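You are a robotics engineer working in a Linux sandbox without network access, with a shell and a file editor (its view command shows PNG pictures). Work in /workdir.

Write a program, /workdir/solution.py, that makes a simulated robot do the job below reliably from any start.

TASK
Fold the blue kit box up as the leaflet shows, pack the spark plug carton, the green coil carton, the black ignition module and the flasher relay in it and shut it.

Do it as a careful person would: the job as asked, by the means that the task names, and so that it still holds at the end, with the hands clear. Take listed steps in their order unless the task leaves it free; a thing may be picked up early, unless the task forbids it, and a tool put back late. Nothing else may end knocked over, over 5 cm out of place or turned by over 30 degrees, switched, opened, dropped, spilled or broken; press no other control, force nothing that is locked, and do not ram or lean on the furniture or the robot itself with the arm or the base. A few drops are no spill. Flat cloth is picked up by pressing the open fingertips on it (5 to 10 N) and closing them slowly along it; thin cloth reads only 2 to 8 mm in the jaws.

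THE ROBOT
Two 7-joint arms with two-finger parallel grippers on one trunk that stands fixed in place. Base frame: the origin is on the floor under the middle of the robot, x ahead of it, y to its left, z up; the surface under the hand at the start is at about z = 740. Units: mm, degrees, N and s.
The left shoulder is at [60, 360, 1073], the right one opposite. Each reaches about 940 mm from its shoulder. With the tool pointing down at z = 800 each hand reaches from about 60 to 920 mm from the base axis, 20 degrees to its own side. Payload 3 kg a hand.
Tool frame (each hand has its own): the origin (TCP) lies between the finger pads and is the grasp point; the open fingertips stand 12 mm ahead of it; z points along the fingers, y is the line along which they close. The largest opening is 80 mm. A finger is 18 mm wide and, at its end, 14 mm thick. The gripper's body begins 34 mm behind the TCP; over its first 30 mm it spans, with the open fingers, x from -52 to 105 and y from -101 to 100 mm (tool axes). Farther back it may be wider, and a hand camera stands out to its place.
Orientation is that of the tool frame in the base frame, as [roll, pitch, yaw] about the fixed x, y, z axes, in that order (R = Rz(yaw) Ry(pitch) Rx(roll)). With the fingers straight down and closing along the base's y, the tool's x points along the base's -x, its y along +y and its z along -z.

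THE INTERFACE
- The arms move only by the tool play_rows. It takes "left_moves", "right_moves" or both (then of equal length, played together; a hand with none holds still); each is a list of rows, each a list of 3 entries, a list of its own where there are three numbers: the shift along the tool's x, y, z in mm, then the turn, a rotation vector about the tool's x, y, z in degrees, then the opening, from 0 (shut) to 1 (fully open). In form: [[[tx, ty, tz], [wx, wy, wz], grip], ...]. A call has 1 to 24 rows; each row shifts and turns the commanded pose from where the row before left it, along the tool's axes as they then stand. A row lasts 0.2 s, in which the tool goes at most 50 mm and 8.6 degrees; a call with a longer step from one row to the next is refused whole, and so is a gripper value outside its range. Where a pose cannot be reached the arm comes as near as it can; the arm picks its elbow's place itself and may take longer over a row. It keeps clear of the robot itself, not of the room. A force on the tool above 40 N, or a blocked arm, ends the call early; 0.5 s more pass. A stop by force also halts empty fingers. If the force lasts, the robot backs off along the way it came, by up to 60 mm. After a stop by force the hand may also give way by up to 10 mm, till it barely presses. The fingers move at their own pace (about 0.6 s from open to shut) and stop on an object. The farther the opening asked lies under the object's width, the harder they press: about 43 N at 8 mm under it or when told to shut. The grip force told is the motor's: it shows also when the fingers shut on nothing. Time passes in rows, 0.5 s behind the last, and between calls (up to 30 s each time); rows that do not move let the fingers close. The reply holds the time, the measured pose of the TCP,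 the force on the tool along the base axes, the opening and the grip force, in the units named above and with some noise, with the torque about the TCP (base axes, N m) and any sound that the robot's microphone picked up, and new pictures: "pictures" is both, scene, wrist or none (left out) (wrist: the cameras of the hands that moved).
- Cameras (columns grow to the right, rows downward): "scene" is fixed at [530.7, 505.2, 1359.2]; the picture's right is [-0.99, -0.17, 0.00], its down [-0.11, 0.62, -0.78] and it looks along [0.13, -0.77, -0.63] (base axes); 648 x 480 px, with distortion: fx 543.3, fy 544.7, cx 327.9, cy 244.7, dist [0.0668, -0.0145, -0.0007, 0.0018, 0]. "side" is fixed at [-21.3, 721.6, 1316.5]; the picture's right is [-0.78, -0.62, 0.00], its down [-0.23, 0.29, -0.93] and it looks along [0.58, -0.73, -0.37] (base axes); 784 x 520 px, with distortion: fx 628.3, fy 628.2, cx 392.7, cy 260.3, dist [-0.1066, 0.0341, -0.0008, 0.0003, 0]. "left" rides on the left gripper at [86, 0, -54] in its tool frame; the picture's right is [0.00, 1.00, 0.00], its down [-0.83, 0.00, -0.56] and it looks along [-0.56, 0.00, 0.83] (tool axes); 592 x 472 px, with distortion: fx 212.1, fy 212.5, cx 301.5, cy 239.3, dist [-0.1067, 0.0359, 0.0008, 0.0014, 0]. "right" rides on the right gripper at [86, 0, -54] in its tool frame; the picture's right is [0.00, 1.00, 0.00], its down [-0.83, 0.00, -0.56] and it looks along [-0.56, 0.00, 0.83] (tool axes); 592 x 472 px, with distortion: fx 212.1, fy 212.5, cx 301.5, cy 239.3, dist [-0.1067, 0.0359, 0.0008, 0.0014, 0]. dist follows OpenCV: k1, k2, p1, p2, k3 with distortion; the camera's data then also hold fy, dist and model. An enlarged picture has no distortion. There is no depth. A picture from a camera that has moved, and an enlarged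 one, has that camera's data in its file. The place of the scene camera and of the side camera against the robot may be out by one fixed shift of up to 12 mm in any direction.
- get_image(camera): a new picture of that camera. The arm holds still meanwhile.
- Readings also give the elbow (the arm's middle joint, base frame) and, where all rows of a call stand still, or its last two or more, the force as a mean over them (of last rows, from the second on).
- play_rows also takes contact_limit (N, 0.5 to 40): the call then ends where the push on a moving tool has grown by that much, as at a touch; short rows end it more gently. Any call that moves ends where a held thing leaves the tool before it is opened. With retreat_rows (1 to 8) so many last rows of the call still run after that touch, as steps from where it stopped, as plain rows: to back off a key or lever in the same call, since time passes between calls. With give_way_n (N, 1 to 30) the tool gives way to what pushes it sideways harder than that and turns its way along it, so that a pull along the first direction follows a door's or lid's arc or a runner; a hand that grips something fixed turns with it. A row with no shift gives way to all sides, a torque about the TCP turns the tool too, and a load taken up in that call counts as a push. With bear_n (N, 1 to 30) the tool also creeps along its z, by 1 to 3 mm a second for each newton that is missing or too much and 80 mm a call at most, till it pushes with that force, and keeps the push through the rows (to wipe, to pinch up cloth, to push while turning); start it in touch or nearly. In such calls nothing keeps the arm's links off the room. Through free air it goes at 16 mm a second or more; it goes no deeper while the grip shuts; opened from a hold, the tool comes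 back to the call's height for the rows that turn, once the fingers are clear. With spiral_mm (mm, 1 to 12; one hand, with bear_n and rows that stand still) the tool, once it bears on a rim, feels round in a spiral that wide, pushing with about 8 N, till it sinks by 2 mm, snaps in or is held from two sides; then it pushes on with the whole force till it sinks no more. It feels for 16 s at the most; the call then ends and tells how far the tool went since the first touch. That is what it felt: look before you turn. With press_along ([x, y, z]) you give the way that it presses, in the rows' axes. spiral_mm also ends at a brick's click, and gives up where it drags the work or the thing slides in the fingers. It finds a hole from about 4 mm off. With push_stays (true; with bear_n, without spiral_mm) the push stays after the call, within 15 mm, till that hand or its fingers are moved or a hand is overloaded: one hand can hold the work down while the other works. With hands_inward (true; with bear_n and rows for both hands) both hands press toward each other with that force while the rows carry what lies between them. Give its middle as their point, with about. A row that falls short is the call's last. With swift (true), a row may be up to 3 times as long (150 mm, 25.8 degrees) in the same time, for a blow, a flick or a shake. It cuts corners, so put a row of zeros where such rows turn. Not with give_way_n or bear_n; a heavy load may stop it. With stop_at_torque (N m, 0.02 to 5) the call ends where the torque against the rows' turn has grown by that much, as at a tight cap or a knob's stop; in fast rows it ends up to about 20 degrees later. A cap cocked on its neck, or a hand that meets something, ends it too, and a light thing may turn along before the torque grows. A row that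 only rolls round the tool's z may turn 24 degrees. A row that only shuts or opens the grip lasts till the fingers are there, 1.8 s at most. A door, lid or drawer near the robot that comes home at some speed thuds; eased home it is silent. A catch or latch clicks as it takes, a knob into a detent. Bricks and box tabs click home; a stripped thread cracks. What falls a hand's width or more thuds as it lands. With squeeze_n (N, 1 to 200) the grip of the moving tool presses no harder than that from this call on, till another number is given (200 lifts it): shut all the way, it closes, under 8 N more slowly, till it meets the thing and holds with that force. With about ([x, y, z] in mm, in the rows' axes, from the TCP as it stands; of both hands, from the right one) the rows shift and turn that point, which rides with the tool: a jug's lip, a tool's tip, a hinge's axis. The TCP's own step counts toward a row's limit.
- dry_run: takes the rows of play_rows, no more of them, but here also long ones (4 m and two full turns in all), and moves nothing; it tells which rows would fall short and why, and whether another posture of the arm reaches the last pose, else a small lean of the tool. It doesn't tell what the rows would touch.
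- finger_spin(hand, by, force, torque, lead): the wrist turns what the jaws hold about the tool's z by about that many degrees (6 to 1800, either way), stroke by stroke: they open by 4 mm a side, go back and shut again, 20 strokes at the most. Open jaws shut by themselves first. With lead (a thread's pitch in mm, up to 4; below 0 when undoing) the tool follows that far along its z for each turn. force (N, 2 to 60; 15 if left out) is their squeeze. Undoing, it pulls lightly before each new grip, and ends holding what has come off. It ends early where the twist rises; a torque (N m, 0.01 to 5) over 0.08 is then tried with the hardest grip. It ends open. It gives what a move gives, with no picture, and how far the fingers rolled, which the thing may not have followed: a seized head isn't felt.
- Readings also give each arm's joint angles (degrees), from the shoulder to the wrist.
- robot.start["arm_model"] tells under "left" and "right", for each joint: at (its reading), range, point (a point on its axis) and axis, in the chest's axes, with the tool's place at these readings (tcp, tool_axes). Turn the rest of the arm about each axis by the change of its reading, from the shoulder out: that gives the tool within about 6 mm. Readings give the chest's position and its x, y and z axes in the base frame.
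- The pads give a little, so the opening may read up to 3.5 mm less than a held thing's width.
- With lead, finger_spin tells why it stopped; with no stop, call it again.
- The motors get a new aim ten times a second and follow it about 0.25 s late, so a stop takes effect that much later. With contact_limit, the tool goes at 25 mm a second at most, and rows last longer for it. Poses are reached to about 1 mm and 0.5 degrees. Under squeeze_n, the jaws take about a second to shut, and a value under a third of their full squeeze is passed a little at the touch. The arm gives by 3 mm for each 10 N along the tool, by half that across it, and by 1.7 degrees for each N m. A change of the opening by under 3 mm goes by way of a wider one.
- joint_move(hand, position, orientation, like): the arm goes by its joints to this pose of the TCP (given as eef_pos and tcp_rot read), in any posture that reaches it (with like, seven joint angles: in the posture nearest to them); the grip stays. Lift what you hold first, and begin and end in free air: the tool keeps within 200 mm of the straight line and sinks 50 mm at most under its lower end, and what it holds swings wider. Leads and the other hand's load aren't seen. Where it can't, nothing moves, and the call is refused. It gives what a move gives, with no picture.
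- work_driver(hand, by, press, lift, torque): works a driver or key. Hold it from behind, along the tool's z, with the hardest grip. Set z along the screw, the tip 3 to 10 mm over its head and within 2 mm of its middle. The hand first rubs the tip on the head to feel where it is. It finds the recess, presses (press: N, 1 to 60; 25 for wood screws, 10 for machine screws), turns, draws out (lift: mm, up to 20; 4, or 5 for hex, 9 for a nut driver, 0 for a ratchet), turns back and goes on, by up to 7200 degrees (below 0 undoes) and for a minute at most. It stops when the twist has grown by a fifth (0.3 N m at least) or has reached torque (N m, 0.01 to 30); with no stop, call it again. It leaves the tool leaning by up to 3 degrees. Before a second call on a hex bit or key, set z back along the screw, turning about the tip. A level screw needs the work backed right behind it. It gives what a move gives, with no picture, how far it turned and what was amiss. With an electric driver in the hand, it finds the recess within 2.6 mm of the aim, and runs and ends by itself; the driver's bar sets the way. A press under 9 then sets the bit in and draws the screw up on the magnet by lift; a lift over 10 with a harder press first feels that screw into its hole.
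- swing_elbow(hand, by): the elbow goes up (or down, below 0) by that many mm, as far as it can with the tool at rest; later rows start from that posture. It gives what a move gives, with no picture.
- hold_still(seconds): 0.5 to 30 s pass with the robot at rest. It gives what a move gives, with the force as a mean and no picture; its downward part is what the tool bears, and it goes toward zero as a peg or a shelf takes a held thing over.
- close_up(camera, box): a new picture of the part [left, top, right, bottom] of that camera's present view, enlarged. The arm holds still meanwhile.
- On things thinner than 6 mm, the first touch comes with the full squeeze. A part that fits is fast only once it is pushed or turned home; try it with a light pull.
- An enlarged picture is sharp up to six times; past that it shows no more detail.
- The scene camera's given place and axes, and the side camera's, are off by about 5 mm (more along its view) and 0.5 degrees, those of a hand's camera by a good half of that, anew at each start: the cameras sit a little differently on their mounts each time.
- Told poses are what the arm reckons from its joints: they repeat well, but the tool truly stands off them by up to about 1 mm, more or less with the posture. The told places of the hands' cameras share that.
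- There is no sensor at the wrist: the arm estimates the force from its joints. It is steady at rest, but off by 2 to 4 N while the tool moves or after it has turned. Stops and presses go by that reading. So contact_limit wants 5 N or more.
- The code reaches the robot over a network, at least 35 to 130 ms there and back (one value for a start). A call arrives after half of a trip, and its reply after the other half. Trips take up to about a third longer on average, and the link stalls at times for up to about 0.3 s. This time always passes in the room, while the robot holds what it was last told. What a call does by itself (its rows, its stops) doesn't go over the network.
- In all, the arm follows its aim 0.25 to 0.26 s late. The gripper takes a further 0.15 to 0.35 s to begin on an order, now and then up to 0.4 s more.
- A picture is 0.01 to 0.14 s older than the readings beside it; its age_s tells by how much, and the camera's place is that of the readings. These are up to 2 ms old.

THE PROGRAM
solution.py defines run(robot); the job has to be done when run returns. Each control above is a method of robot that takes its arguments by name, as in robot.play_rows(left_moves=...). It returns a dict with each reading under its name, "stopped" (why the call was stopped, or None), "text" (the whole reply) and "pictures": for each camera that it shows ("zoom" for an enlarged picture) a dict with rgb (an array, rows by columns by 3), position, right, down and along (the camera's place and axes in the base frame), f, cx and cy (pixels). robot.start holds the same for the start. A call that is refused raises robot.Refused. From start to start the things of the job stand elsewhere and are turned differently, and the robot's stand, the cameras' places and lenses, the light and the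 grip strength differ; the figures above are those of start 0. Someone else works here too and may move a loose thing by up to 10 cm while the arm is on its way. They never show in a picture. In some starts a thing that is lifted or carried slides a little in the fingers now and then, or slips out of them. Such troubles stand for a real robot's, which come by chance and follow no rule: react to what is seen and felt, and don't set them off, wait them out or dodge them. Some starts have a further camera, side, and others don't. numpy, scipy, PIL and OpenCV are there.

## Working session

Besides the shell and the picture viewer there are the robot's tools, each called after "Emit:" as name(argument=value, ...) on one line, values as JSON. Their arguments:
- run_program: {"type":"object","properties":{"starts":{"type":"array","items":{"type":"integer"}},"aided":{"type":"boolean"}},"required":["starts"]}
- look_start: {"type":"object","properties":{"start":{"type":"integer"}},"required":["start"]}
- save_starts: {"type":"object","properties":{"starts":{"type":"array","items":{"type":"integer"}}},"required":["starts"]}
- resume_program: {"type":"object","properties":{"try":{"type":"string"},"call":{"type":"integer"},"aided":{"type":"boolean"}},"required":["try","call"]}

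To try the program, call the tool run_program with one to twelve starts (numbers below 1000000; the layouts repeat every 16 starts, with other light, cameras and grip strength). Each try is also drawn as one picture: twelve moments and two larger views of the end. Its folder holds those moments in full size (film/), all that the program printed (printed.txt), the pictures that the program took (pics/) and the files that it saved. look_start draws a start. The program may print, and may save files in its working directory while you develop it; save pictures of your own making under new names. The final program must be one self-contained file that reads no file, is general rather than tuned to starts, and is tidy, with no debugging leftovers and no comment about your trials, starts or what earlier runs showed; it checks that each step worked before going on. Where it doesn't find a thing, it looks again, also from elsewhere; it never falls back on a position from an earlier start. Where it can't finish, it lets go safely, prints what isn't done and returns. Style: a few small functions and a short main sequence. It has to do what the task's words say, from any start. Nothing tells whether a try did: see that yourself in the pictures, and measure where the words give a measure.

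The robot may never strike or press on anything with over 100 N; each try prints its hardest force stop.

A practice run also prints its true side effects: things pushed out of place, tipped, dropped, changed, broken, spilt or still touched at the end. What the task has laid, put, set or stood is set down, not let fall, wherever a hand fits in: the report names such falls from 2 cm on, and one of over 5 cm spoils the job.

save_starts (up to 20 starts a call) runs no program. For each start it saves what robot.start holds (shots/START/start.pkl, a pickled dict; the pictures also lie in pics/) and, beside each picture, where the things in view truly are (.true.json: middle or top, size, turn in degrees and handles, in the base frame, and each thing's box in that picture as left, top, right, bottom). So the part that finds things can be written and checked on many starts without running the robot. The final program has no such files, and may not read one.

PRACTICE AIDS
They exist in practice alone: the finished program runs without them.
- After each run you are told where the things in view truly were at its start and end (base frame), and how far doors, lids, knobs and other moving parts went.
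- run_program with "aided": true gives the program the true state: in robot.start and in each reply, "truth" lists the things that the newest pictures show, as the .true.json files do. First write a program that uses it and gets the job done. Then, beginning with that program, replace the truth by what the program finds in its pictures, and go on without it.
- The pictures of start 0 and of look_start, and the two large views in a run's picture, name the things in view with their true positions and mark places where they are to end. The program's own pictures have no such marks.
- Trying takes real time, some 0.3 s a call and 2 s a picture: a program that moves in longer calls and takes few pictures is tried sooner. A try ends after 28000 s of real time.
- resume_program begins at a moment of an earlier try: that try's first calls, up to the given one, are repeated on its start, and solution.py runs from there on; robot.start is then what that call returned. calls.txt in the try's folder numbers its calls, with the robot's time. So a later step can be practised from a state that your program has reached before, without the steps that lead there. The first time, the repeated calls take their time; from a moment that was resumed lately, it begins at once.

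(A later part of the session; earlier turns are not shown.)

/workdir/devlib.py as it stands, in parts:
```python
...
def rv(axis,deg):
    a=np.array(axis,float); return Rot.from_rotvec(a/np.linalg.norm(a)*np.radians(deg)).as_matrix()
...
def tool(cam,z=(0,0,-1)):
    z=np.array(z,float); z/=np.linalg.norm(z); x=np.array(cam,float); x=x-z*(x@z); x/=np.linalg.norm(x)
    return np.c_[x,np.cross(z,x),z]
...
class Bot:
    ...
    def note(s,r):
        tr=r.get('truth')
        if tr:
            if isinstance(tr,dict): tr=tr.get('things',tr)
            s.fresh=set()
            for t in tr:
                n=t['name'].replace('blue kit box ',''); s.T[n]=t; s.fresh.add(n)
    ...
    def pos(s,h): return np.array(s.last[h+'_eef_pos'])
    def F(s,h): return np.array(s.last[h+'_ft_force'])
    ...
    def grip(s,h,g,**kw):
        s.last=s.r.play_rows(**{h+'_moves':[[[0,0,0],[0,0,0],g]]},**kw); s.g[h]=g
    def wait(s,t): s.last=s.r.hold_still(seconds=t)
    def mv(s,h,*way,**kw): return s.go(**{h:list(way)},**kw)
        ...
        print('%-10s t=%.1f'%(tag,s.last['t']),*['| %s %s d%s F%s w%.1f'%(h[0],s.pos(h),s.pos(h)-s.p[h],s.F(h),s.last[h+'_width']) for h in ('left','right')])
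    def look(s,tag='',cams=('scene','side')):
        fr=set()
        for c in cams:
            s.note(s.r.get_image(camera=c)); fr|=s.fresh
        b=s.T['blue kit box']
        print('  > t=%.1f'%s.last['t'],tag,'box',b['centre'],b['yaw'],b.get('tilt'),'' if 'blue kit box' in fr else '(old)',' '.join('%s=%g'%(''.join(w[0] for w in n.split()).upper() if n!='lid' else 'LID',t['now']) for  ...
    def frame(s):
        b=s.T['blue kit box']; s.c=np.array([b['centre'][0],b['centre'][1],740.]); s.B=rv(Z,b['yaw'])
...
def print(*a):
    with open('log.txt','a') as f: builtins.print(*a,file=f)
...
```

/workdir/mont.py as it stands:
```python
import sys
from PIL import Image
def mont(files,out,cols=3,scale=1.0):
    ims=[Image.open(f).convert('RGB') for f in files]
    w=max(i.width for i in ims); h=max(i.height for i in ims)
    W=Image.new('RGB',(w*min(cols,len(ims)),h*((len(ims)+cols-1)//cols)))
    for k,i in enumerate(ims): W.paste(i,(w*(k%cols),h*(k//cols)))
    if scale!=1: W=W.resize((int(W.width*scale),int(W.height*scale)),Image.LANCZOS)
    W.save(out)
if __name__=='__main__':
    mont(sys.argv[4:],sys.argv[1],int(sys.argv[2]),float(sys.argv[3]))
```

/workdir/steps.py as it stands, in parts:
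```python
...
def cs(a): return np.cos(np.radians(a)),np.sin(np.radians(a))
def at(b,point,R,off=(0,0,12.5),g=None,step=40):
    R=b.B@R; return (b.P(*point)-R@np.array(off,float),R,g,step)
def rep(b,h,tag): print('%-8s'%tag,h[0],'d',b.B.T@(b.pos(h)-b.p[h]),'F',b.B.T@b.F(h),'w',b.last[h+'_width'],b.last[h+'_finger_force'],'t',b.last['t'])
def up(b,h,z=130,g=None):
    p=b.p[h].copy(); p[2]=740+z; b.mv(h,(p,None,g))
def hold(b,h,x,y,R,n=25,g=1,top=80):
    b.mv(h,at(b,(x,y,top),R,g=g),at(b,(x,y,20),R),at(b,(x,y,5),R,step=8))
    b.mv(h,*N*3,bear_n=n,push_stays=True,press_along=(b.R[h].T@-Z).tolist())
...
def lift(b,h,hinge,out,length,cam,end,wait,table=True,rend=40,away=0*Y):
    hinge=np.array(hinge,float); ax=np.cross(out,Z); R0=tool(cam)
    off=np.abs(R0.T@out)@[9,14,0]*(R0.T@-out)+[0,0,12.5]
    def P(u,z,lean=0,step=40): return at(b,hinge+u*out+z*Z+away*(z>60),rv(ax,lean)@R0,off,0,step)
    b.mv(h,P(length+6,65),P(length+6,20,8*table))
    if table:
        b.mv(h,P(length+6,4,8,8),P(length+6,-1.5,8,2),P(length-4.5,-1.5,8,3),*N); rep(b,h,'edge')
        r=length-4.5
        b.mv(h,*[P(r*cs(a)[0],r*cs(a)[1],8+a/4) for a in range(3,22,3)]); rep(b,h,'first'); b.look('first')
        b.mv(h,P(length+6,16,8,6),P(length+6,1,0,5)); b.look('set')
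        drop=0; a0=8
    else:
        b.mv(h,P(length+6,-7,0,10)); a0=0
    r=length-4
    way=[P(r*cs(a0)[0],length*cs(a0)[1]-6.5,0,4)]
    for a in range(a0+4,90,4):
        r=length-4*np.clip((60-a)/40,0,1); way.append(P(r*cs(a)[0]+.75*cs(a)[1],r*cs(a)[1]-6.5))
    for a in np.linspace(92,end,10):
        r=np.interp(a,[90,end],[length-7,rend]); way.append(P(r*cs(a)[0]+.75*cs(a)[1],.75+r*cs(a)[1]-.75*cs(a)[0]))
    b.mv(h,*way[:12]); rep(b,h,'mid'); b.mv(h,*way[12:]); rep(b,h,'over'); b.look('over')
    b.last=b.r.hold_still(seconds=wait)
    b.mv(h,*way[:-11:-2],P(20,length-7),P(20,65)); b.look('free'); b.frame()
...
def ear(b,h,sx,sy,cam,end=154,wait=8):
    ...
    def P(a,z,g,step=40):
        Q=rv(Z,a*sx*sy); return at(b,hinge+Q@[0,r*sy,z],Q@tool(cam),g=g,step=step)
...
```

```bash
cd /workdir
python3 - <<'E'
s=open('steps.py').read()
a=s.index('        b.mv(h,P(length+6,4,8,8)'); e=s.index('        drop=0; a0=8')
s=s[:a]+'''        for over,top in ((0,5),(1.2,5),(2.4,6),(3.6,8),(3.6,21)):
            r=length-over
            b.mv(h,P(r+6,2,8,8),P(r+5,-2,8,2),P(r,-2,8,2.5),*[P(r*cs(a)[0],r*cs(a)[1],8,3) for a in (0,top/3,top*2/3,top)],P(r+6,r*cs(top)[1],8,6)); b.look('stroke',('right',))
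        b.mv(h,P(length+6,0,0,8))
'''+s[e:]
open('steps.py','w').write(s)
E
cat > exp.py <<'E'
def main(b):
    b.look(); b.frame(); b.mv(Rr,(b.p[Rr]-40*Y,))
    lift(b,Rr,(-86,50,0),-X,52.5,X,150,15,away=80*Y)
    b.mv(Rr,(b.p[Rr]-80*Y,)); hold(b,Rr,0,210,tool(X)); up(b,L); b.look(); b.frame()
    ear(b,L,1,-1,-Y); ear(b,L,-1,-1,-Y)
E
./mk
```

```text
(no output)
```

Emit:
resume_program(try="021_start8", call=26, aided=true)

```text
start 8: the program ran to its end; ended at 150 s after 47 calls; force stops 1, the hardest at 40 N; side effects: kit box lid is still touched; picture: runs/024_start8/film.png
truly, at the start (base frame, mm): blue kit box middle [692.0, -93.0, 741.0], turned 177.0 degrees; spark plug carton middle [876.0, -511.0, 752.0], turned -179.0 degrees; blue kit box inside top [692.0, -94.0, 742.0], turned 177.0 degrees; green coil carton middle [658.0, -501.0, 762.0], turned -29.0 degrees; black ignition module middle [590.0, 140.0, 751.0], turned 46.0 degrees; flasher relay middle [751.0, 150.0, 760.0], turned 35.0 degrees; blue kit box right front ear middle [586.0, 14.0, 741.0], turned to -0.0 degrees (shut 90.0, open 0.0); blue kit box right side middle [581.0, -87.0, 741.0], turned to -0.0 degrees (shut 90.0, open 0.0); blue kit box wall top middle [699.0, 36.0, 741.0], turned to -0.0 degrees (shut 90.0, open 0.0); blue kit box inner wall middle [700.0, 64.0, 741.0], turned to -0.0 degrees (shut 90.0, open 0.0); blue kit box front wall middle [697.0, 8.0, 741.0], turned to -0.0 degrees (shut 90.0, open 0.0); blue kit box right lid wing middle [580.0, -289.0, 741.0], turned to 0.0 degrees (shut 90.0, open 0.0); blue kit box right back ear middle [576.0, -187.0, 741.0], turned to 0.0 degrees (shut 90.0, open 0.0); blue kit box lid flap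 middle [678.0, -383.0, 741.0], turned to 0.0 degrees (shut 90.0, open 0.0); blue kit box lid middle [683.0, -290.0, 741.0], turned to 0.0 degrees (shut 90.0, open 0.0); blue kit box back wall middle [687.0, -193.0, 741.0], turned to -0.0 degrees (shut 90.0, open 0.0)
truly, at the end (base frame, mm): blue kit box middle [596.0, -111.0, 741.0], turned 179.0 degrees; spark plug carton middle [876.0, -511.0, 752.0], turned -179.0 degrees; blue kit box inside top [596.0, -112.0, 742.0], turned 179.0 degrees; green coil carton middle [658.0, -501.0, 762.0], turned -29.0 degrees; black ignition module middle [590.0, 140.0, 751.0], turned 46.0 degrees; flasher relay middle [751.0, 150.0, 760.0], turned 35.0 degrees; blue kit box lid middle [592.0, -308.0, 741.0], turned to 0.2 degrees (shut 90.0, open 0.0); blue kit box lid flap middle [590.0, -401.0, 741.0], turned to 0.1 degrees (shut 90.0, open 0.0); blue kit box left front ear middle [655.0, -38.0, 768.0], turned to 87.5 degrees (shut 90.0, open 0.0); blue kit box right lid wing middle [489.0, -310.0, 741.0], turned to 0.2 degrees (shut 90.0, open 0.0); blue kit box left lid wing middle [694.0, -314.0, 741.0], turned to 0.2 degrees (shut 90.0, open 0.0); blue kit box back wall middle [594.0, -211.0, 741.0], turned to -0.3 degrees (shut 90.0, open 0.0); blue kit box left side middle [683.0, -112.0, 767.0], turned to 87.8 degrees (shut 90.0, open 0.0); blue kit box front wall middle [597.0, -10.0, 741.0], turned to 0.2 degrees (shut 90.0, open 0.0); blue kit box right front ear middle [539.0, -36.0, 769.0], turned to 87.9 degrees (shut 90.0, open 0.0); blue kit box wall top middle [598.0, 18.0, 741.0], turned to -0.3 degrees (shut 90.0, open 0.0)
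truly, parts that move: blue kit box right front ear turns from 90 (shut) to 0 (open) degrees: -0 at the start, -0.4 to 154 on the way, 87.9 at the end; blue kit box right side turns from 90 (shut) to 0 (open) degrees: -0 at the start, -0 to 90.4 on the way, 86.4 at the end; blue kit box wall top turns from 90 (shut) to 0 (open) degrees: -0 at the start, -0.4 to -0 on the way, -0.3 at the end; blue kit box inner wall turns from 90 (shut) to 0 (open) degrees: -0 at the start, -0 to 0.5 on the way, 0.3 at the end; blue kit box front wall turns from 90 (shut) to 0 (open) degrees: -0 at the start, -0 to 0.2 on the way, 0.2 at the end; blue kit box right lid wing turns from 90 (shut) to 0 (open) degrees: 0 at the start, 0 to 0.3 on the way, 0.2 at the end; blue kit box right back ear turns from 90 (shut) to 0 (open) degrees: 0 at the start, -0.4 to 0 on the way, -0.4 at the end; blue kit box lid flap turns from 90 (shut) to 0 (open) degrees: 0 at the start, 0 to 0.1 on the way, 0.1 at the end
```

```bash
cd /workdir && ./lg
```

```text
/workdir/runs/024_start8
  > t=50.1  box [597.0, -109.0, 741.0] 179.0 0  RS=86.1
  > t=56.9 stroke box [597.0, -109.0, 741.0] 179.0 0  LS=0.9 RS=86.1
  > t=59.9 stroke box [597.0, -109.0, 741.0] 179.0 0  RS=86.1
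  > t=62.9 stroke box [597.0, -109.0, 741.0] 179.0 0  LS=0.6 RS=86.1
  > t=65.9 stroke box [596.0, -109.0, 741.0] 179.0 0  RS=86.1
  > t=69.5 stroke box [596.0, -110.0, 741.0] 179.0 0  LS=1.7 RS=86.1
mid      r d [-2.3  0.9  1.5] F [-5.7  1.2  2.1] w 0.0 28.0 t 74.1
   HANDS gap 9.00831531800366 row 18 of 19
over     r d [-1.3 -0.2  3.3] F [-1.   2.4  9.2] w 0.0 28.6 t 78.4
  > t=78.4 over box [595.0, -110.0, 741.0] 179.0 0  LBE=-10.1 LFE=-10.2 LS=144 RS=86
   HANDS gap 9.00831531800366 row 0 of 9
  > t=96.6 free box [595.0, -110.0, 741.0] 179.0 0  LBE=-8.3 LFE=-8.3 LS=87.3 RS=86
   STOP ['right'] stopped in row 2 (right hand): the force on the tool passed its limit 
  > t=102.5  box [595.0, -110.0, 741.0] 179.0 0  LBE=-8.3 LFE=-8.3
pinch    l d [-1.   0.1 -0.3] F [-1.9 -1.1  0.9] w 1.5 21.7 t 109.6
bent     l d [-0.5 -0.8  0.1] F [-0.8 -1.6  0.3] w 1.5 21.9 t 114.2
[3.2, 52.3, 43.7, 102.0, -48.7, 46.8, -174.0]
  > t=114.2 bent box [595.0, -109.0, 741.0] 179.0 0  LBE=-8.2 RFE=153.9 RS=90.4
  > t=126.2 free box [595.0, -110.0, 741.0] 179.0 0  LBE=-8.2 RFE=87.9 RS=86.4
pinch    l d [-0.4  0.8 -0.5] F [-1.3  0.1  1.2] w 1.5 21.8 t 133.1
bent     l d [-0.1  0.1 -0.5] F [-0.1 -1.5 -1.1] w 1.5 21.7 t 137.6
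[43.0, 57.5, -9.7, 72.2, 10.6, 51.5, 94.1]
  > t=137.6 bent box [595.0, -110.0, 741.0] 179.0 0  LBE=-8.2 LFE=153.8 LS=89.9 RFE=87.9
  > t=149.6 free box [596.0, -111.0, 741.0] 179.0 0  LFE=87.5 LS=87.8 RFE=87.9
```

```bash
cd /workdir && cat > exp.py <<'E'
def main(b):
    h=Rr; b.look(); b.frame(); b.mv(Rr,(b.p[Rr]-40*Y,))
    hinge=np.array((-86,50,0.)); out=-X; length=52.5; ax=np.cross(out,Z); R0=tool(X); away=80*Y
    off=np.abs(R0.T@out)@[9,14,0]*(R0.T@-out)+[0,0,12.5]
    def P(u,z,lean=0,step=40): return at(b,hinge+u*out+z*Z+away*(z>60),rv(ax,lean)@R0,off,0,step)
    def say():
        R=Rot.from_euler('xyz',b.last[h+'_tcp_rot'],degrees=True).as_matrix()
        return '%s F%s'%(b.B.T@(b.pos(h)+R@off-b.c)-hinge,b.B.T@b.F(h))
    b.mv(h,P(length+6,65),P(length+6,20,8))
    for over in (3,5):
      for lean in (0,4,8,14):
        for sp in (1,3):
            r=length-over
            b.mv(h,P(length+4,3,lean,8),P(length+4,-1.5,lean,2),P(r,-1.5,lean,2.5),*N); e=say()
            b.mv(h,*[P(r*cs(a)[0],r*cs(a)[1],lean,sp) for a in (0,3.3,6.6,10,13)]); t=say()
            b.note(b.r.get_image(camera='right')); print(over,lean,sp,e,t,b.T['left side']['now'],b.T['blue kit box']['centre'],b.T['blue kit box']['yaw'])
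            b.mv(h,P(length+4,11,lean,8)); b.frame()
E
./mk
```

```text
(no output)
```

Emit:
resume_program(try="021_start8", call=26, aided=true)

```text
start 8: the program ran to its end; ended at 147 s after 68 calls; force stops 0; side effects: kit box is still touched; kit box inner is still touched; picture: runs/025_start8/film.png
truly, at the start (base frame, mm): blue kit box middle [692.0, -93.0, 741.0], turned 177.0 degrees; spark plug carton middle [876.0, -511.0, 752.0], turned -179.0 degrees; blue kit box inside top [692.0, -94.0, 742.0], turned 177.0 degrees; green coil carton middle [658.0, -501.0, 762.0], turned -29.0 degrees; black ignition module middle [590.0, 140.0, 751.0], turned 46.0 degrees; flasher relay middle [751.0, 150.0, 760.0], turned 35.0 degrees; blue kit box right front ear middle [586.0, 14.0, 741.0], turned to -0.0 degrees (shut 90.0, open 0.0); blue kit box right side middle [581.0, -87.0, 741.0], turned to -0.0 degrees (shut 90.0, open 0.0); blue kit box wall top middle [699.0, 36.0, 741.0], turned to -0.0 degrees (shut 90.0, open 0.0); blue kit box inner wall middle [700.0, 64.0, 741.0], turned to -0.0 degrees (shut 90.0, open 0.0); blue kit box front wall middle [697.0, 8.0, 741.0], turned to -0.0 degrees (shut 90.0, open 0.0); blue kit box right lid wing middle [580.0, -289.0, 741.0], turned to 0.0 degrees (shut 90.0, open 0.0); blue kit box right back ear middle [576.0, -187.0, 741.0], turned to 0.0 degrees (shut 90.0, open 0.0); blue kit box lid flap middle [678.0, -383.0, 741.0], turned to 0.0 degrees (shut 90.0, open 0.0); blue kit box lid middle [683.0, -290.0, 741.0], turned to 0.0 degrees (shut 90.0, open 0.0); blue kit box back wall middle [687.0, -193.0, 741.0], turned to -0.0 degrees (shut 90.0, open 0.0)
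truly, at the end (base frame, mm): blue kit box middle [587.0, -110.0, 741.0], turned 176.0 degrees; spark plug carton middle [876.0, -511.0, 752.0], turned -179.0 degrees; blue kit box inside top [587.0, -111.0, 742.0], turned 176.0 degrees; green coil carton middle [658.0, -501.0, 762.0], turned -29.0 degrees; black ignition module middle [590.0, 140.0, 751.0], turned 46.0 degrees; flasher relay middle [751.0, 150.0, 760.0], turned 35.0 degrees; blue kit box front wall middle [595.0, -10.0, 741.0], turned to 0.0 degrees (shut 90.0, open 0.0); blue kit box wall top middle [597.0, 19.0, 741.0], turned to -0.5 degrees (shut 90.0, open 0.0); blue kit box inner wall middle [599.0, 47.0, 741.0], turned to 0.5 degrees (shut 90.0, open 0.0); blue kit box left side middle [699.0, -118.0, 741.0], turned to 0.0 degrees (shut 90.0, open 0.0); blue kit box left back ear middle [692.0, -218.0, 741.0], turned to 0.2 degrees (shut 90.0, open 0.0); blue kit box right front ear middle [507.0, -2.0, 767.0], turned to -0.4 degrees (shut 90.0, open 0.0); blue kit box left front ear middle [706.0, -17.0, 741.0], turned to 0.2 degrees (shut 90.0, open 0.0); blue kit box right side middle [500.0, -104.0, 767.0], turned to 86.0 degrees (shut 90.0, open 0.0); blue kit box back wall middle [580.0, -210.0, 741.0], turned to -0.0 degrees (shut 90.0, open 0.0); blue kit box left lid wing middle [675.0, -318.0, 741.0], turned to 0.2 degrees (shut 90.0, open 0.0)
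truly, parts that move: blue kit box right front ear turns from 90 (shut) to 0 (open) degrees: -0 at the start, -0.4 to -0 on the way, -0.4 at the end; blue kit box right side turns from 90 (shut) to 0 (open) degrees: -0 at the start, -0 to 86.1 on the way, 86 at the end; blue kit box wall top turns from 90 (shut) to 0 (open) degrees: -0 at the start, -0.5 to -0 on the way, -0.5 at the end; blue kit box inner wall turns from 90 (shut) to 0 (open) degrees: -0 at the start, -0 to 0.5 on the way, 0.5 at the end; blue kit box front wall turns from 90 (shut) to 0 (open) degrees: -0 at the start, -0 to -0 on the way, 0 at the end; blue kit box right lid wing turns from 90 (shut) to 0 (open) degrees: 0 at the start, 0 to 0.2 on the way, 0.2 at the end; blue kit box right back ear turns from 90 (shut) to 0 (open) degrees: 0 at the start, -0.4 to 0 on the way, -0.4 at the end; blue kit box lid flap turns from 90 (shut) to 0 (open) degrees: 0 at the start, 0 to 0 on the way, 0 at the end
```

```bash
cd /workdir && ./lg
```

```text
/workdir/runs/025_start8
  > t=50.1  box [597.0, -109.0, 741.0] 179.0 0  RS=86.1
3 0 1 [-51.9   0.8   0.1] F[-5.7  1.6  2.4] [-50.1   2.   10.5] F[-2.5  1.  -1.6] 11.3 [596.0, -109.0, 741.0] 179.0
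3 0 3 [-52.   -0.1   0.2] F[-6.6  1.4  2.3] [-50.2   0.4  11.2] F[-6.5  1.  -0.7] 11.7 [595.0, -110.0, 741.0] 179.0
3 4 1 [-52.2   0.    0.1] F[-6.7  1.8  2.6] [-50.7   0.3  10.9] F[-6.6  3.3 -1.3] 11.5 [595.0, -110.0, 741.0] 179.0
3 4 3 [-51.7  -0.    0.1] F[-5.5  0.8  1.7] [-50.5   0.3  11.1] F[-5.5  0.6 -1.4] 12.0 [595.0, -110.0, 741.0] 179.0
3 8 1 [-51.6  -0.5   0.1] F[-3.9  2.3  4. ] [-50.1  -0.2  10.8] F[-5.4  0.3 -1.5] 11.9 [595.0, -110.0, 741.0] 179.0
3 8 3 [-51.5   0.5  -0.1] F[-4.2  2.   3.3] [-50.5   0.3  10.7] F[-6.7  0.6 -1.5] 11.7 [595.0, -110.0, 741.0] 179.0
3 14 1 [-51.8  -0.3   0.2] F[-5.1  1.8  3.2] [-50.3  -0.2  10.5] F[-8.3  1.5  0. ] 11.4 [595.0, -110.0, 741.0] 179.0
3 14 3 [-51.7   0.4   0.1] F[-5.2  2.2  3.4] [-50.2   0.   10.7] F[-6.5  2.5  0. ] 11.6 [595.0, -110.0, 741.0] 179.0
5 0 1 [-50.9   0.1  -0. ] F[-8.9  2.5  2.6] [-48.7   1.1   9.8] F[-8.9  0.9 -0.6] 10.7 [594.0, -110.0, 741.0] 178.0
5 0 3 [-51.3   0.2  -0. ] F[-9.9  0.5  2.6] [-49.7   0.3  11.1] F[-7.8  3.3  0.2] 12.0 [593.0, -110.0, 741.0] 178.0
5 4 1 [-51.4   0.2   0.2] F[-11.3   0.7   1.4] [-49.5   0.6  11.4] F[-9.4  2.2  0.4] 12.5 [592.0, -110.0, 741.0] 178.0
5 4 3 [-51.7   0.3   0.2] F[-9.4 -0.8  1.6] [-49.8   0.8  10.6] F[-8.8  2.1 -0.6] 11.7 [591.0, -110.0, 741.0] 177.0
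5 8 1 [-51.5   0.6   0.2] F[-10.5   1.7   2.1] [-49.7   1.3  10.3] F[-9.2  2.4  0. ] 11.3 [590.0, -110.0, 741.0] 177.0
5 8 3 [-51.7   0.2  -0.1] F[-10.3   0.1   2.7] [-49.8   0.7  10.3] F[-8.9  2.4 -0.6] 11.4 [589.0, -110.0, 741.0] 177.0
5 14 1 [-52.1  -0.1  -0. ] F[-10.4   3.2   3. ] [-49.7   0.4  10.9] F[-9.1  2.6  0.1] 11.8 [588.0, -110.0, 741.0] 176.0
5 14 3 [-52.2   0.3   0.1] F[-12.3   1.4   2.8] [-50.    1.   11.7] F[-9.9  0.6  0.3] 12.7 [587.0, -110.0, 741.0] 176.0
```

```bash
cd /workdir && tail -3 runs/024_start8/calls.txt && cat >> steps.py <<'E'
def front(b):
    h=L; hinge=np.array((0,-74.5,0)); out=-Y; ax=np.cross(out,Z); R0=tool(-Y); off=[-9,0,12.5]
    def P(u,z,lean=0,step=40): return at(b,hinge+u*out+z*Z,rv(ax,lean)@R0,off,0,step)
    def K(t,f,r=56): return 52*np.array(cs(t))+r*np.array(cs(t+f))
    b.mv(h,P(115,90),P(115,20),P(114,4,4,8),P(113,-1.5,4,2),P(104,-1.5,4,2.5),*N); rep(b,h,'edge')
    b.mv(h,*[P(*K(t,f,52),4,4) for t,f in ((1,6),(3,14),(7,22),(12,28),(20,30),(28,30),(36,30))]); rep(b,h,'first'); b.look('first')
    b.mv(h,P(115,60),P(115,15)); b.look('set')
    b.mv(h,*[P(*(K(t,f,54)-[0,12]),0,6) for t,f in ((17,0),(19,14),(24,28),(32,30),(40,30),(50,30),(60,30))]); rep(b,h,'second'); b.look('second')
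    b.mv(h,*[P(*K(t,f,r),-10,6) for t,f,r in ((70,30,42),(80,30,40),(90,30,38),(90,50,38),(90,70,38),(90,90,38))]); rep(b,h,'90'); b.look('90')
    for f in (110,125,140):
        b.mv(h,P(*K(90,f,38),-10,4)); rep(b,h,str(f)); b.look()
    b.wait(8); b.mv(h,P(*K(90,110,38),-10,8),P(*K(90,70,38),-10,8),P(0,90),P(60,100)); b.look('free'); b.frame()
E
sed -i "s/cams=('scene','side')/cams=('scene','left','right')/" devlib.py
cat > exp.py <<'E'
def main(b):
    b.look(); b.frame(); b.mv(L,at(b,(0,-200,110),tool(-Y),g=0)); up(b,Rr,30); hold(b,Rr,0,113,tool(X),top=30); b.look(); b.frame()
    front(b)
E
./mk
```

```text
71 149.6 s play_rows
72 149.7 s get_image
73 149.7 s get_image
```

Emit:
resume_program(try="024_start8", call=71, aided=true)

```text
start 8: the program ran to its end; ended at 193 s after 45 calls; force stops 1, the hardest at 40 N; side effects: kit box is still touched; kit box lid is still touched; picture: runs/026_start8/film.png
truly, at the start (base frame, mm): blue kit box middle [692.0, -93.0, 741.0], turned 177.0 degrees; spark plug carton middle [876.0, -511.0, 752.0], turned -179.0 degrees; blue kit box inside top [692.0, -94.0, 742.0], turned 177.0 degrees; green coil carton middle [658.0, -501.0, 762.0], turned -29.0 degrees; black ignition module middle [590.0, 140.0, 751.0], turned 46.0 degrees; flasher relay middle [751.0, 150.0, 760.0], turned 35.0 degrees; blue kit box right front ear middle [586.0, 14.0, 741.0], turned to -0.0 degrees (shut 90.0, open 0.0); blue kit box right side middle [581.0, -87.0, 741.0], turned to -0.0 degrees (shut 90.0, open 0.0); blue kit box wall top middle [699.0, 36.0, 741.0], turned to -0.0 degrees (shut 90.0, open 0.0); blue kit box inner wall middle [700.0, 64.0, 741.0], turned to -0.0 degrees (shut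 90.0, open 0.0); blue kit box front wall middle [697.0, 8.0, 741.0], turned to -0.0 degrees (shut 90.0, open 0.0); blue kit box right lid wing middle [580.0, -289.0, 741.0], turned to 0.0 degrees (shut 90.0, open 0.0); blue kit box right back ear middle [576.0, -187.0, 741.0], turned to 0.0 degrees (shut 90.0, open 0.0); blue kit box lid flap middle [678.0, -383.0, 741.0], turned to 0.0 degrees (shut 90.0, open 0.0); blue kit box lid middle [683.0, -290.0, 741.0], turned to 0.0 degrees (shut 90.0, open 0.0); blue kit box back wall middle [687.0, -193.0, 741.0], turned to -0.0 degrees (shut 90.0, open 0.0)
truly, at the end (base frame, mm): blue kit box middle [597.0, -108.0, 741.0], turned 179.0 degrees; spark plug carton middle [876.0, -511.0, 752.0], turned -179.0 degrees; blue kit box inside top [597.0, -110.0, 742.0], turned 179.0 degrees; green coil carton middle [658.0, -501.0, 762.0], turned -29.0 degrees; black ignition module middle [590.0, 140.0, 751.0], turned 46.0 degrees; flasher relay middle [751.0, 150.0, 760.0], turned 35.0 degrees; blue kit box back wall middle [596.0, -209.0, 741.0], turned to 0.0 degrees (shut 90.0, open 0.0); blue kit box inner wall middle [599.0, -23.0, 801.0], turned to 36.6 degrees (shut 90.0, open 0.0); blue kit box wall top middle [599.0, -2.0, 784.0], turned to 57.5 degrees (shut 90.0, open 0.0); blue kit box lid middle [594.0, -306.0, 741.0], turned to -0.0 degrees (shut 90.0, open 0.0); blue kit box right back ear middle [508.0, -207.0, 767.0], turned to -0.3 degrees (shut 90.0, open 0.0); blue kit box left back ear middle [687.0, -210.0, 766.0], turned to -8.2 degrees (shut 90.0, open 0.0); blue kit box front wall middle [599.0, -17.0, 761.0], turned to 50.6 degrees (shut 90.0, open 0.0); blue kit box right front ear middle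 [540.0, -34.0, 769.0], turned to 88.2 degrees (shut 90.0, open 0.0); blue kit box left front ear middle [656.0, -37.0, 768.0], turned to 88.8 degrees (shut 90.0, open 0.0); blue kit box left lid wing middle [697.0, -312.0, 741.0], turned to 0.2 degrees (shut 90.0, open 0.0)
truly, parts that move: blue kit box right front ear turns from 90 (shut) to 0 (open) degrees: -0 at the start, -0.4 to 154 on the way, 88.2 at the end; blue kit box right side turns from 90 (shut) to 0 (open) degrees: -0 at the start, -0 to 90.6 on the way, 90.6 at the end; blue kit box wall top turns from 90 (shut) to 0 (open) degrees: -0 at the start, -0.4 to 102.5 on the way, 57.5 at the end; blue kit box inner wall turns from 90 (shut) to 0 (open) degrees: -0 at the start, -0 to 64.9 on the way, 36.6 at the end; blue kit box front wall turns from 90 (shut) to 0 (open) degrees: -0 at the start, -0 to 90.6 on the way, 50.6 at the end; blue kit box right lid wing turns from 90 (shut) to 0 (open) degrees: 0 at the start, 0 to 0.3 on the way, 0.3 at the end; blue kit box right back ear turns from 90 (shut) to 0 (open) degrees: 0 at the start, -0.4 to 0 on the way, -0.3 at the end; blue kit box lid flap turns from 90 (shut) to 0 (open) degrees: 0 at the start, 0 to 0.1 on the way, 0.1 at the end
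```

```bash
cd /workdir && ./lg
```

```text
/workdir/runs/026_start8
  > t=149.6  box [596.0, -111.0, 741.0] 179.0 0  LFE=87.5 LS=87.8 RFE=87.9
  > t=156.2  box [596.0, -111.0, 741.0] 179.0 0  LBE=-8.2 LS=87.7 RS=86.3
edge     l d [ 0.7 -3.1  1.4] F [-0.4 -8.6  3.8] w 0.0 27.8 t 159.5
first    l d [0.4 0.8 1.8] F [-0.9 -2.3  0. ] w 0.0 28.8 t 165.8
  > t=165.8 first box [596.0, -111.0, 741.0] 179.0 0  FW=32.9 IW=13.7 LBE=-8.2 LFE=87.5 RFE=87.9 WT=25.5
  > t=167.3 set box [597.0, -111.0, 741.0] 179.0 0  FW=8.9 IW=2 LBE=-8.2 RFE=87.9 WT=9.2
second   l d [0.4 0.4 0.2] F [-1.8 -1.1 -0.7] w 0.0 28.0 t 173.2
  > t=173.2 second box [597.0, -110.0, 741.0] 179.0 0  FW=59.3 IW=10.1 LBE=-8.2 LFE=87.5 RFE=87.9 WT=24.4
   HANDS gap 11.878092854594527 row 17 of 18
90       l d [-0.7  0.   2.6] F [ 0.5 -3.5  4.1] w 0.0 27.7 t 177.5
  > t=177.5 90 box [597.0, -110.0, 741.0] 179.0 0  FW=90.6 IW=20.5 LBE=-8.2 LFE=93.6 RFE=94.7 RS=88.7 WT=81.6
110      l d [0.3 2.6 0.8] F [-1.1  1.6  1.3] w 0.0 28.2 t 179.0
  > t=179.0  box [597.0, -110.0, 741.0] 179.0 0  FW=90.5 IW=34.2 LBE=-8.2 LFE=91.9 RFE=91.9 RS=90.6 WT=102.4
125      l d [0.8 0.9 0.4] F [-1.3  2.4  0.7] w 0.0 28.8 t 180.3
  > t=180.3  box [597.0, -110.0, 741.0] 179.0 0  FW=90.4 IW=58.3 LBE=-8.2 LFE=90.9 RFE=90.9 RS=90.6 WT=102.3
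140      l d [0.3 5.3 6.2] F [-0.9 11.4  8.1] w 0.0 28.0 t 181.6
  > t=181.6  box [597.0, -109.0, 741.0] 179.0 0  FW=89.2 IW=62.6 LBE=-8.2 LFE=89.6 RFE=89.6 RS=90.6 WT=100.2
  > t=193.1 free box [597.0, -108.0, 741.0] 179.0 0  FW=50.6 IW=36.6 LBE=-8.2 LFE=88.8 RFE=88.2 WT=57.5
```

```bash
cd /workdir && d=$(ls -d runs/*|tail -1); ls $d/pics/*.png | tail -9; python3 mont.py pics/a.png 3 1 $(ls $d/pics/*.png | tail -6); tail -5 $d/calls.txt
```

```text
runs/026_start8/pics/127_scene.png
runs/026_start8/pics/128_left.png
runs/026_start8/pics/129_right.png
runs/026_start8/pics/131_scene.png
runs/026_start8/pics/132_left.png
runs/026_start8/pics/133_right.png
runs/026_start8/pics/137_scene.png
runs/026_start8/pics/138_left.png
runs/026_start8/pics/139_right.png
112 190.3 s hold_still
113 193.1 s play_rows
114 193.1 s get_image
115 193.2 s get_image
116 193.2 s get_image
```

View /workdir/pics/a.png

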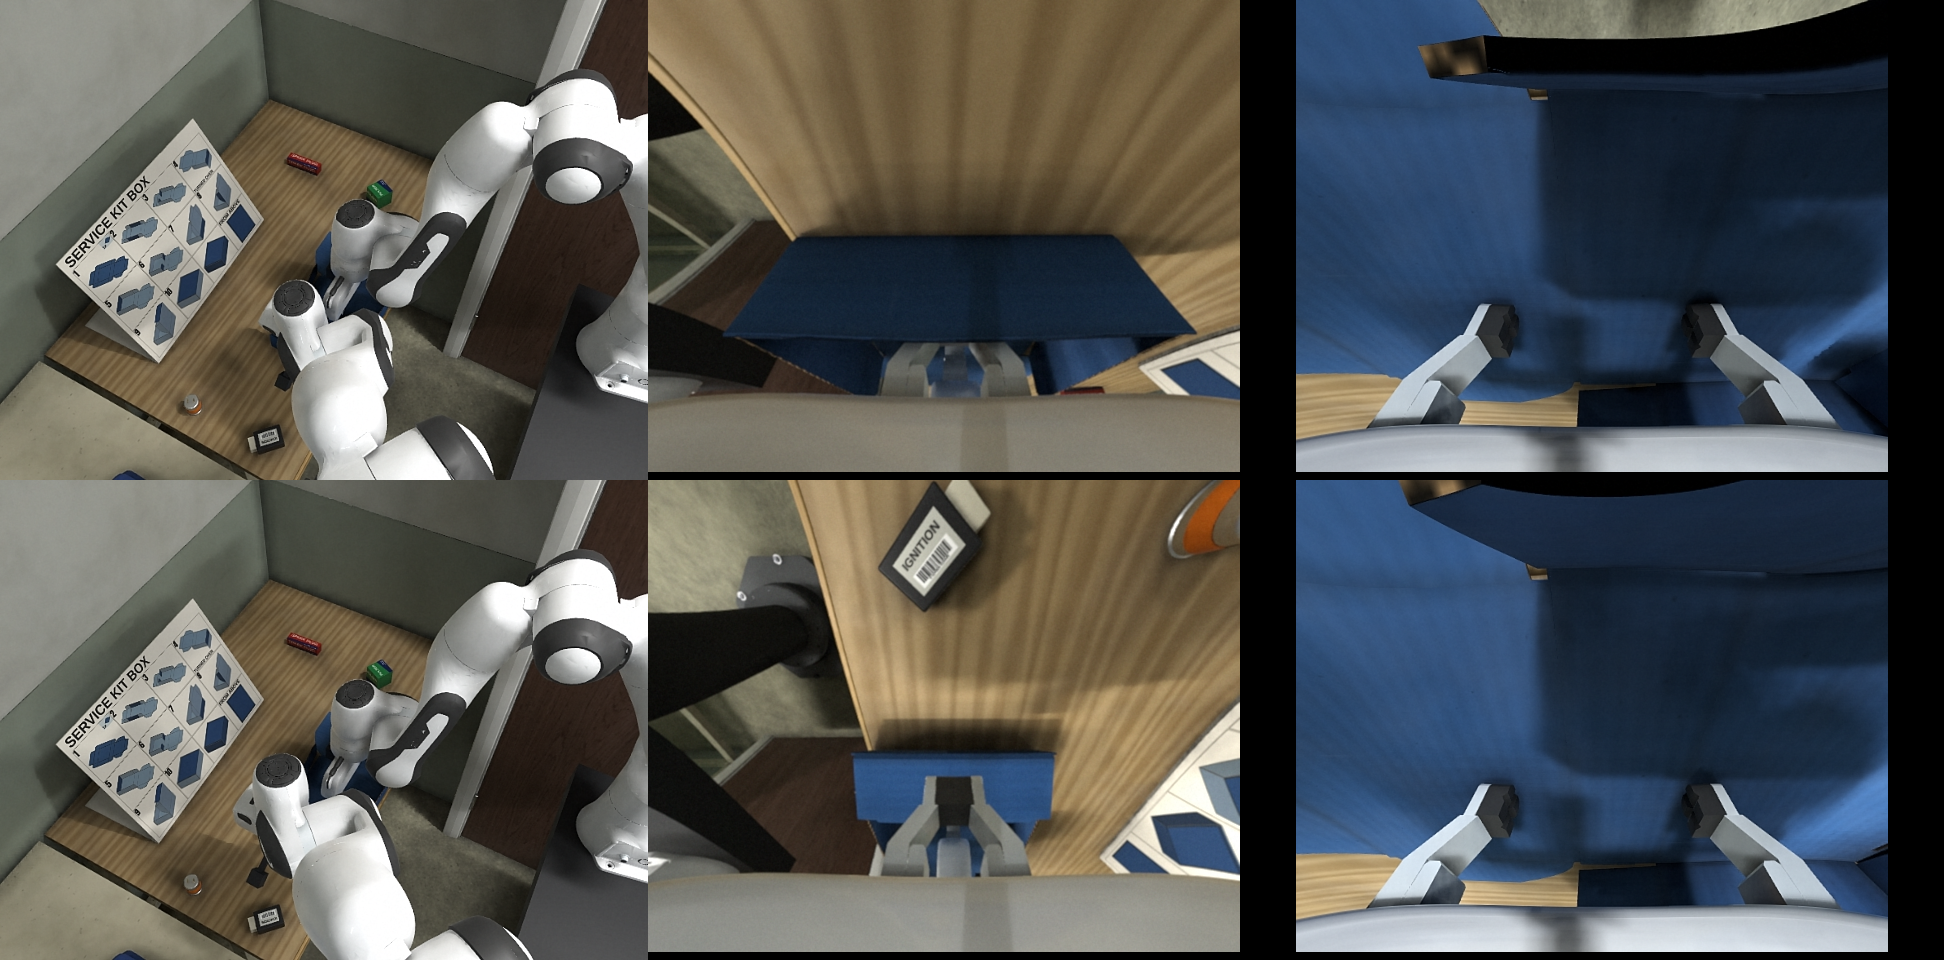

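```bash
cd /workdir && cat >> steps.py <<'E'
def lock(b):
    h=L
    def P(u,z,w,tilt=0,step=40): return at(b,(0,-74.5-u,z),rv(X,tilt)@tool(X),(0,w/2,3),w/80,step)
    b.mv(h,P(60,110,80)); b.mv(h,P(48,39,80,0,15)); rep(b,h,'ready'); b.look()
    b.mv(h,*[P(51*cs(t)[0]+1,51*cs(t)[1],80,0,5) for t in (50,60,70,80,90)]); rep(b,h,'up'); b.look()
    b.mv(h,P(1,47,80,25),P(1,47,60,25),P(1,47,45,25),P(1,47,34,25),*N*3); rep(b,h,'tilt'); b.look()
    b.mv(h,P(1,47,34,0),P(1,30,34,0,4)); rep(b,h,'down'); b.look()
    b.mv(h,*[P(1,30,w) for w in range(30,0,-4)],*N*2,squeeze_n=40); b.grip(h,0); print(b.last['text'][-300:]); rep(b,h,'shut'); b.look()
    b.grip(h,.3); b.mv(h,P(10,100,24,0,20)); b.look('free')
E
cat > exp.py <<'E'
def main(b):
    b.look(); b.frame(); up(b,Rr,30); hold(b,Rr,0,185,tool(X),top=30); b.look(); b.frame()
    lock(b)
E
./mk
```

```text
(no output)
```

Emit:
resume_program(try="026_start8", call=113, aided=true)

```text
start 8: the program ran to its end; ended at 216 s after 36 calls; force stops 1, the hardest at 40 N; side effects: kit box front is still touched; kit box inner is still touched; kit box lid is still touched; picture: runs/027_start8/film.png
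truly, at the start (base frame, mm): blue kit box middle [692.0, -93.0, 741.0], turned 177.0 degrees; spark plug carton middle [876.0, -511.0, 752.0], turned -179.0 degrees; blue kit box inside top [692.0, -94.0, 742.0], turned 177.0 degrees; green coil carton middle [658.0, -501.0, 762.0], turned -29.0 degrees; black ignition module middle [590.0, 140.0, 751.0], turned 46.0 degrees; flasher relay middle [751.0, 150.0, 760.0], turned 35.0 degrees; blue kit box right front ear middle [586.0, 14.0, 741.0], turned to -0.0 degrees (shut 90.0, open 0.0); blue kit box right side middle [581.0, -87.0, 741.0], turned to -0.0 degrees (shut 90.0, open 0.0); blue kit box wall top middle [699.0, 36.0, 741.0], turned to -0.0 degrees (shut 90.0, open 0.0); blue kit box inner wall middle [700.0, 64.0, 741.0], turned to -0.0 degrees (shut 90.0, open 0.0); blue kit box front wall middle [697.0, 8.0, 741.0], turned to -0.0 degrees (shut 90.0, open 0.0); blue kit box right lid wing middle [580.0, -289.0, 741.0], turned to 0.0 degrees (shut 90.0, open 0.0); blue kit box right back ear middle [576.0, -187.0, 741.0], turned to 0.0 degrees (shut 90.0, open 0.0); blue kit box lid flap middle [678.0, -383.0, 741.0], turned to 0.0 degrees (shut 90.0, open 0.0); blue kit box lid middle [683.0, -290.0, 741.0], turned to 0.0 degrees (shut 90.0, open 0.0); blue kit box back wall middle [687.0, -193.0, 741.0], turned to -0.0 degrees (shut 90.0, open 0.0)
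truly, at the end (base frame, mm): blue kit box middle [595.0, -98.0, 754.0], turned 180.0 degrees; spark plug carton middle [876.0, -511.0, 752.0], turned -179.0 degrees; blue kit box inside top [595.0, -99.0, 754.0], turned 180.0 degrees; green coil carton middle [658.0, -501.0, 762.0], turned -29.0 degrees; black ignition module middle [590.0, 140.0, 751.0], turned 46.0 degrees; flasher relay middle [751.0, 150.0, 760.0], turned 35.0 degrees; blue kit box inner wall middle [595.0, -42.0, 798.0], turned to 135.2 degrees (shut 90.0, open 0.0); blue kit box lid middle [593.0, -295.0, 741.0], turned to 8.6 degrees (shut 90.0, open 0.0); blue kit box front wall middle [595.0, -23.0, 783.0], turned to 87.0 degrees (shut 90.0, open 0.0); blue kit box wall top middle [595.0, -23.0, 812.0], turned to -5.5 degrees (shut 90.0, open 0.0); blue kit box left front ear middle [652.0, -27.0, 782.0], turned to 89.6 degrees (shut 90.0, open 0.0); blue kit box right front ear middle [539.0, -26.0, 782.0], turned to 89.6 degrees (shut 90.0, open 0.0); blue kit box back wall middle [594.0, -198.0, 746.0], turned to -6.2 degrees (shut 90.0, open 0.0); blue kit box left side middle [680.0, -99.0, 780.0], turned to 91.2 degrees (shut 90.0, open 0.0); blue kit box lid flap middle [593.0, -387.0, 741.0], turned to 0.8 degrees (shut 90.0, open 0.0); blue kit box left lid wing middle [696.0, -299.0, 742.0], turned to 0.8 degrees (shut 90.0, open 0.0)
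truly, parts that move: blue kit box right front ear turns from 90 (shut) to 0 (open) degrees: -0 at the start, -0 to 94.8 on the way, 89.6 at the end; blue kit box right side turns from 90 (shut) to 0 (open) degrees: -0 at the start, -0 to 91.4 on the way, 91.4 at the end; blue kit box wall top turns from 90 (shut) to 0 (open) degrees: -0 at the start, -10.9 to 102.5 on the way, -5.5 at the end; blue kit box inner wall turns from 90 (shut) to 0 (open) degrees: -0 at the start, -0 to 136.6 on the way, 135.2 at the end; blue kit box front wall turns from 90 (shut) to 0 (open) degrees: -0 at the start, -0 to 90.6 on the way, 87 at the end; blue kit box right lid wing turns from 90 (shut) to 0 (open) degrees: 0 at the start, 0 to 0.4 on the way, 0.4 at the end; blue kit box right back ear turns from 90 (shut) to 0 (open) degrees: 0 at the start, -0.4 to 0 on the way, -0.3 at the end; blue kit box lid flap turns from 90 (shut) to 0 (open) degrees: 0 at the start, 0 to 0.8 on the way, 0.8 at the end
```

```bash
cd /workdir && ./lg
```

```text
/workdir/runs/027_start8
  > t=193.1  box [597.0, -108.0, 741.0] 179.0 0  FW=50.6 IW=36.6 LBE=-8.2 LFE=88.8 RFE=88.2 WT=57.5
  > t=196.7  box [598.0, -109.0, 741.0] 179.0 0  FW=50.6 IW=36.6 RFE=88.2 WT=57.5
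ready    l d [-0.7 -0.5  0.7] F [-0.7 -1.3  0.8] w 80.0 0.0 t 201.5
  > t=201.5  box [598.0, -109.0, 741.0] 179.0 0  FW=50.4 IW=36.6 LFE=88.8 RFE=88.2 WT=57.5
   HANDS gap 11.64266407950305 row 10 of 11
up       l d [-0.5 -0.7  0.5] F [ 0.2 -1.2 -1.7] w 80.0 0.2 t 204.4
  > t=204.4  box [598.0, -109.0, 741.0] 179.0 0  FW=89.2 IW=36.6 LFE=89.6 LS=87.7 RFE=91.5 RS=86.4 WT=57
tilt     l d [-1.1 -4.6 -0. ] F [ 0.7 -7.8 -1.3] w 54.2 14.7 t 207.1
  > t=207.1  box [599.0, -109.0, 742.0] 179.0 1  BW=0.8 FW=69.3 IW=52.8 LFE=91.1 RFE=91.3 WT=49.2
down     l d [-1.4  0.6  7.3] F [ 0.2 -2.6 10.9] w 44.7 19.9 t 209.6
  > t=209.6  box [599.0, -109.0, 741.0] 179.0 0  FW=83.1 IW=119.8 LFE=92.3 LS=91.1 RFE=92.7 RS=91.3 WT=3.5
joint angles: [3.7, 33.2, 3.3, 126.6, -5.1, 20.1, 11.6]
right_elbow: [301.1, -339.0, 1291.9]
left joints allow a turn about the tool's z of: [270.0, -110.0]
chest position: [-0.4, 0.0, 1072.9]
chest axes: [[1.0, 0.0, 0.0005], [0.0, 1.0, 0.0], [-0.0005, 0.0, 1.0]]
stops so far: 1, the hardest at 40 N
shut     l d [ 0.3 10.   4.6] F [-5.1 20.   2.1] w 42.5 29.4 t 213.1
  > t=213.1  box [598.0, -103.0, 744.0] 180.0 2  BW=-8.7 FW=85.1 IW=127.9 LFE=89.5 LS=91.2 LID=6.5 RFE=89.5 RS=91.4 WT=-1.2
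   STOP ['left'] stopped in row 3 (right hand): the force on the tool passed its limit 
  > t=215.8 free box [595.0, -98.0, 753.0] 180.0 3  BW=-6.2 FW=87 IW=135.2 LFE=89.6 LLW=0.8 LS=91.2 LID=8.6 LF=0.8 RFE=89.6 WT=-5.5
```

```bash
cd /workdir && python3 - <<'E'
s=open('steps.py').read()
s=s[:s.index('def front')]+'''def front(b):
    h=L; hinge=np.array((-12,-74.5,0)); out=-Y; ax=np.cross(out,Z); R0=tool(-Y); off=[-9,0,12.5]
    def P(u,z,lean=0,step=40): return at(b,hinge+u*out+z*Z,rv(ax,lean)@R0,off,0,step)
    def K(t,f,r=56): return 52*np.array(cs(t))+r*np.array(cs(t+f))
    b.mv(h,P(115,90),P(115,20),P(114,4,4,8),P(113,-1.5,4,2),P(104.5,-1.5,4,2.5),*N,squeeze_n=200); rep(b,h,'edge')
    b.mv(h,*[P(*K(t,f,52.5),4,4) for t,f in ((1,6),(3,14),(7,20),(12,22),(20,22),(28,20),(36,18),(44,16))]); rep(b,h,'first'); b.look('first')
    b.mv(h,P(120,75)); b.look('set')
    w=30
    def P(u,z,step=40,w=w): return at(b,hinge+u*out+z*Z,tool(X),(0,-w/2-14,12.5),w/80,step)
    b.mv(h,P(115,70),P(115,12))
    b.mv(h,*[P(*(K(t,f,54)-[0,12]),6) for t,f in ((15,0),(17,14),(22,28),(30,30),(40,30),(50,30),(60,30))]); rep(b,h,'second'); b.look('second')
    b.mv(h,*[P(*(K(t,f,r)+[0,dz]),6) for t,f,r,dz in ((70,30,42,0),(80,30,40,0),(90,30,40,0),(90,50,40,2),(90,70,40,3),(90,90,40,4))]); rep(b,h,'90'); b.look('90')
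    for z in (45,35,26):
        b.mv(h,P(-41,z,4)); rep(b,h,str(z)); b.look()
    for w in (24,18,13,8,4):
        b.mv(h,P(1.5-w-14,26,4,w),*N*4,squeeze_n=40); rep(b,h,'w%d'%w); b.look()
    b.grip(h,0); rep(b,h,'shut'); b.look()
    b.grip(h,.3); up(b,h,100); b.look('free')
'''
open('steps.py','w').write(s)
E
cat > exp.py <<'E'
def main(b):
    b.look(); b.frame(); b.mv(L,at(b,(0,-200,110),tool(-Y),g=0)); up(b,Rr,30); hold(b,Rr,52,113,tool(X),top=30); b.look(); b.frame()
    front(b)
E
./mk
```

```text
(no output)
```

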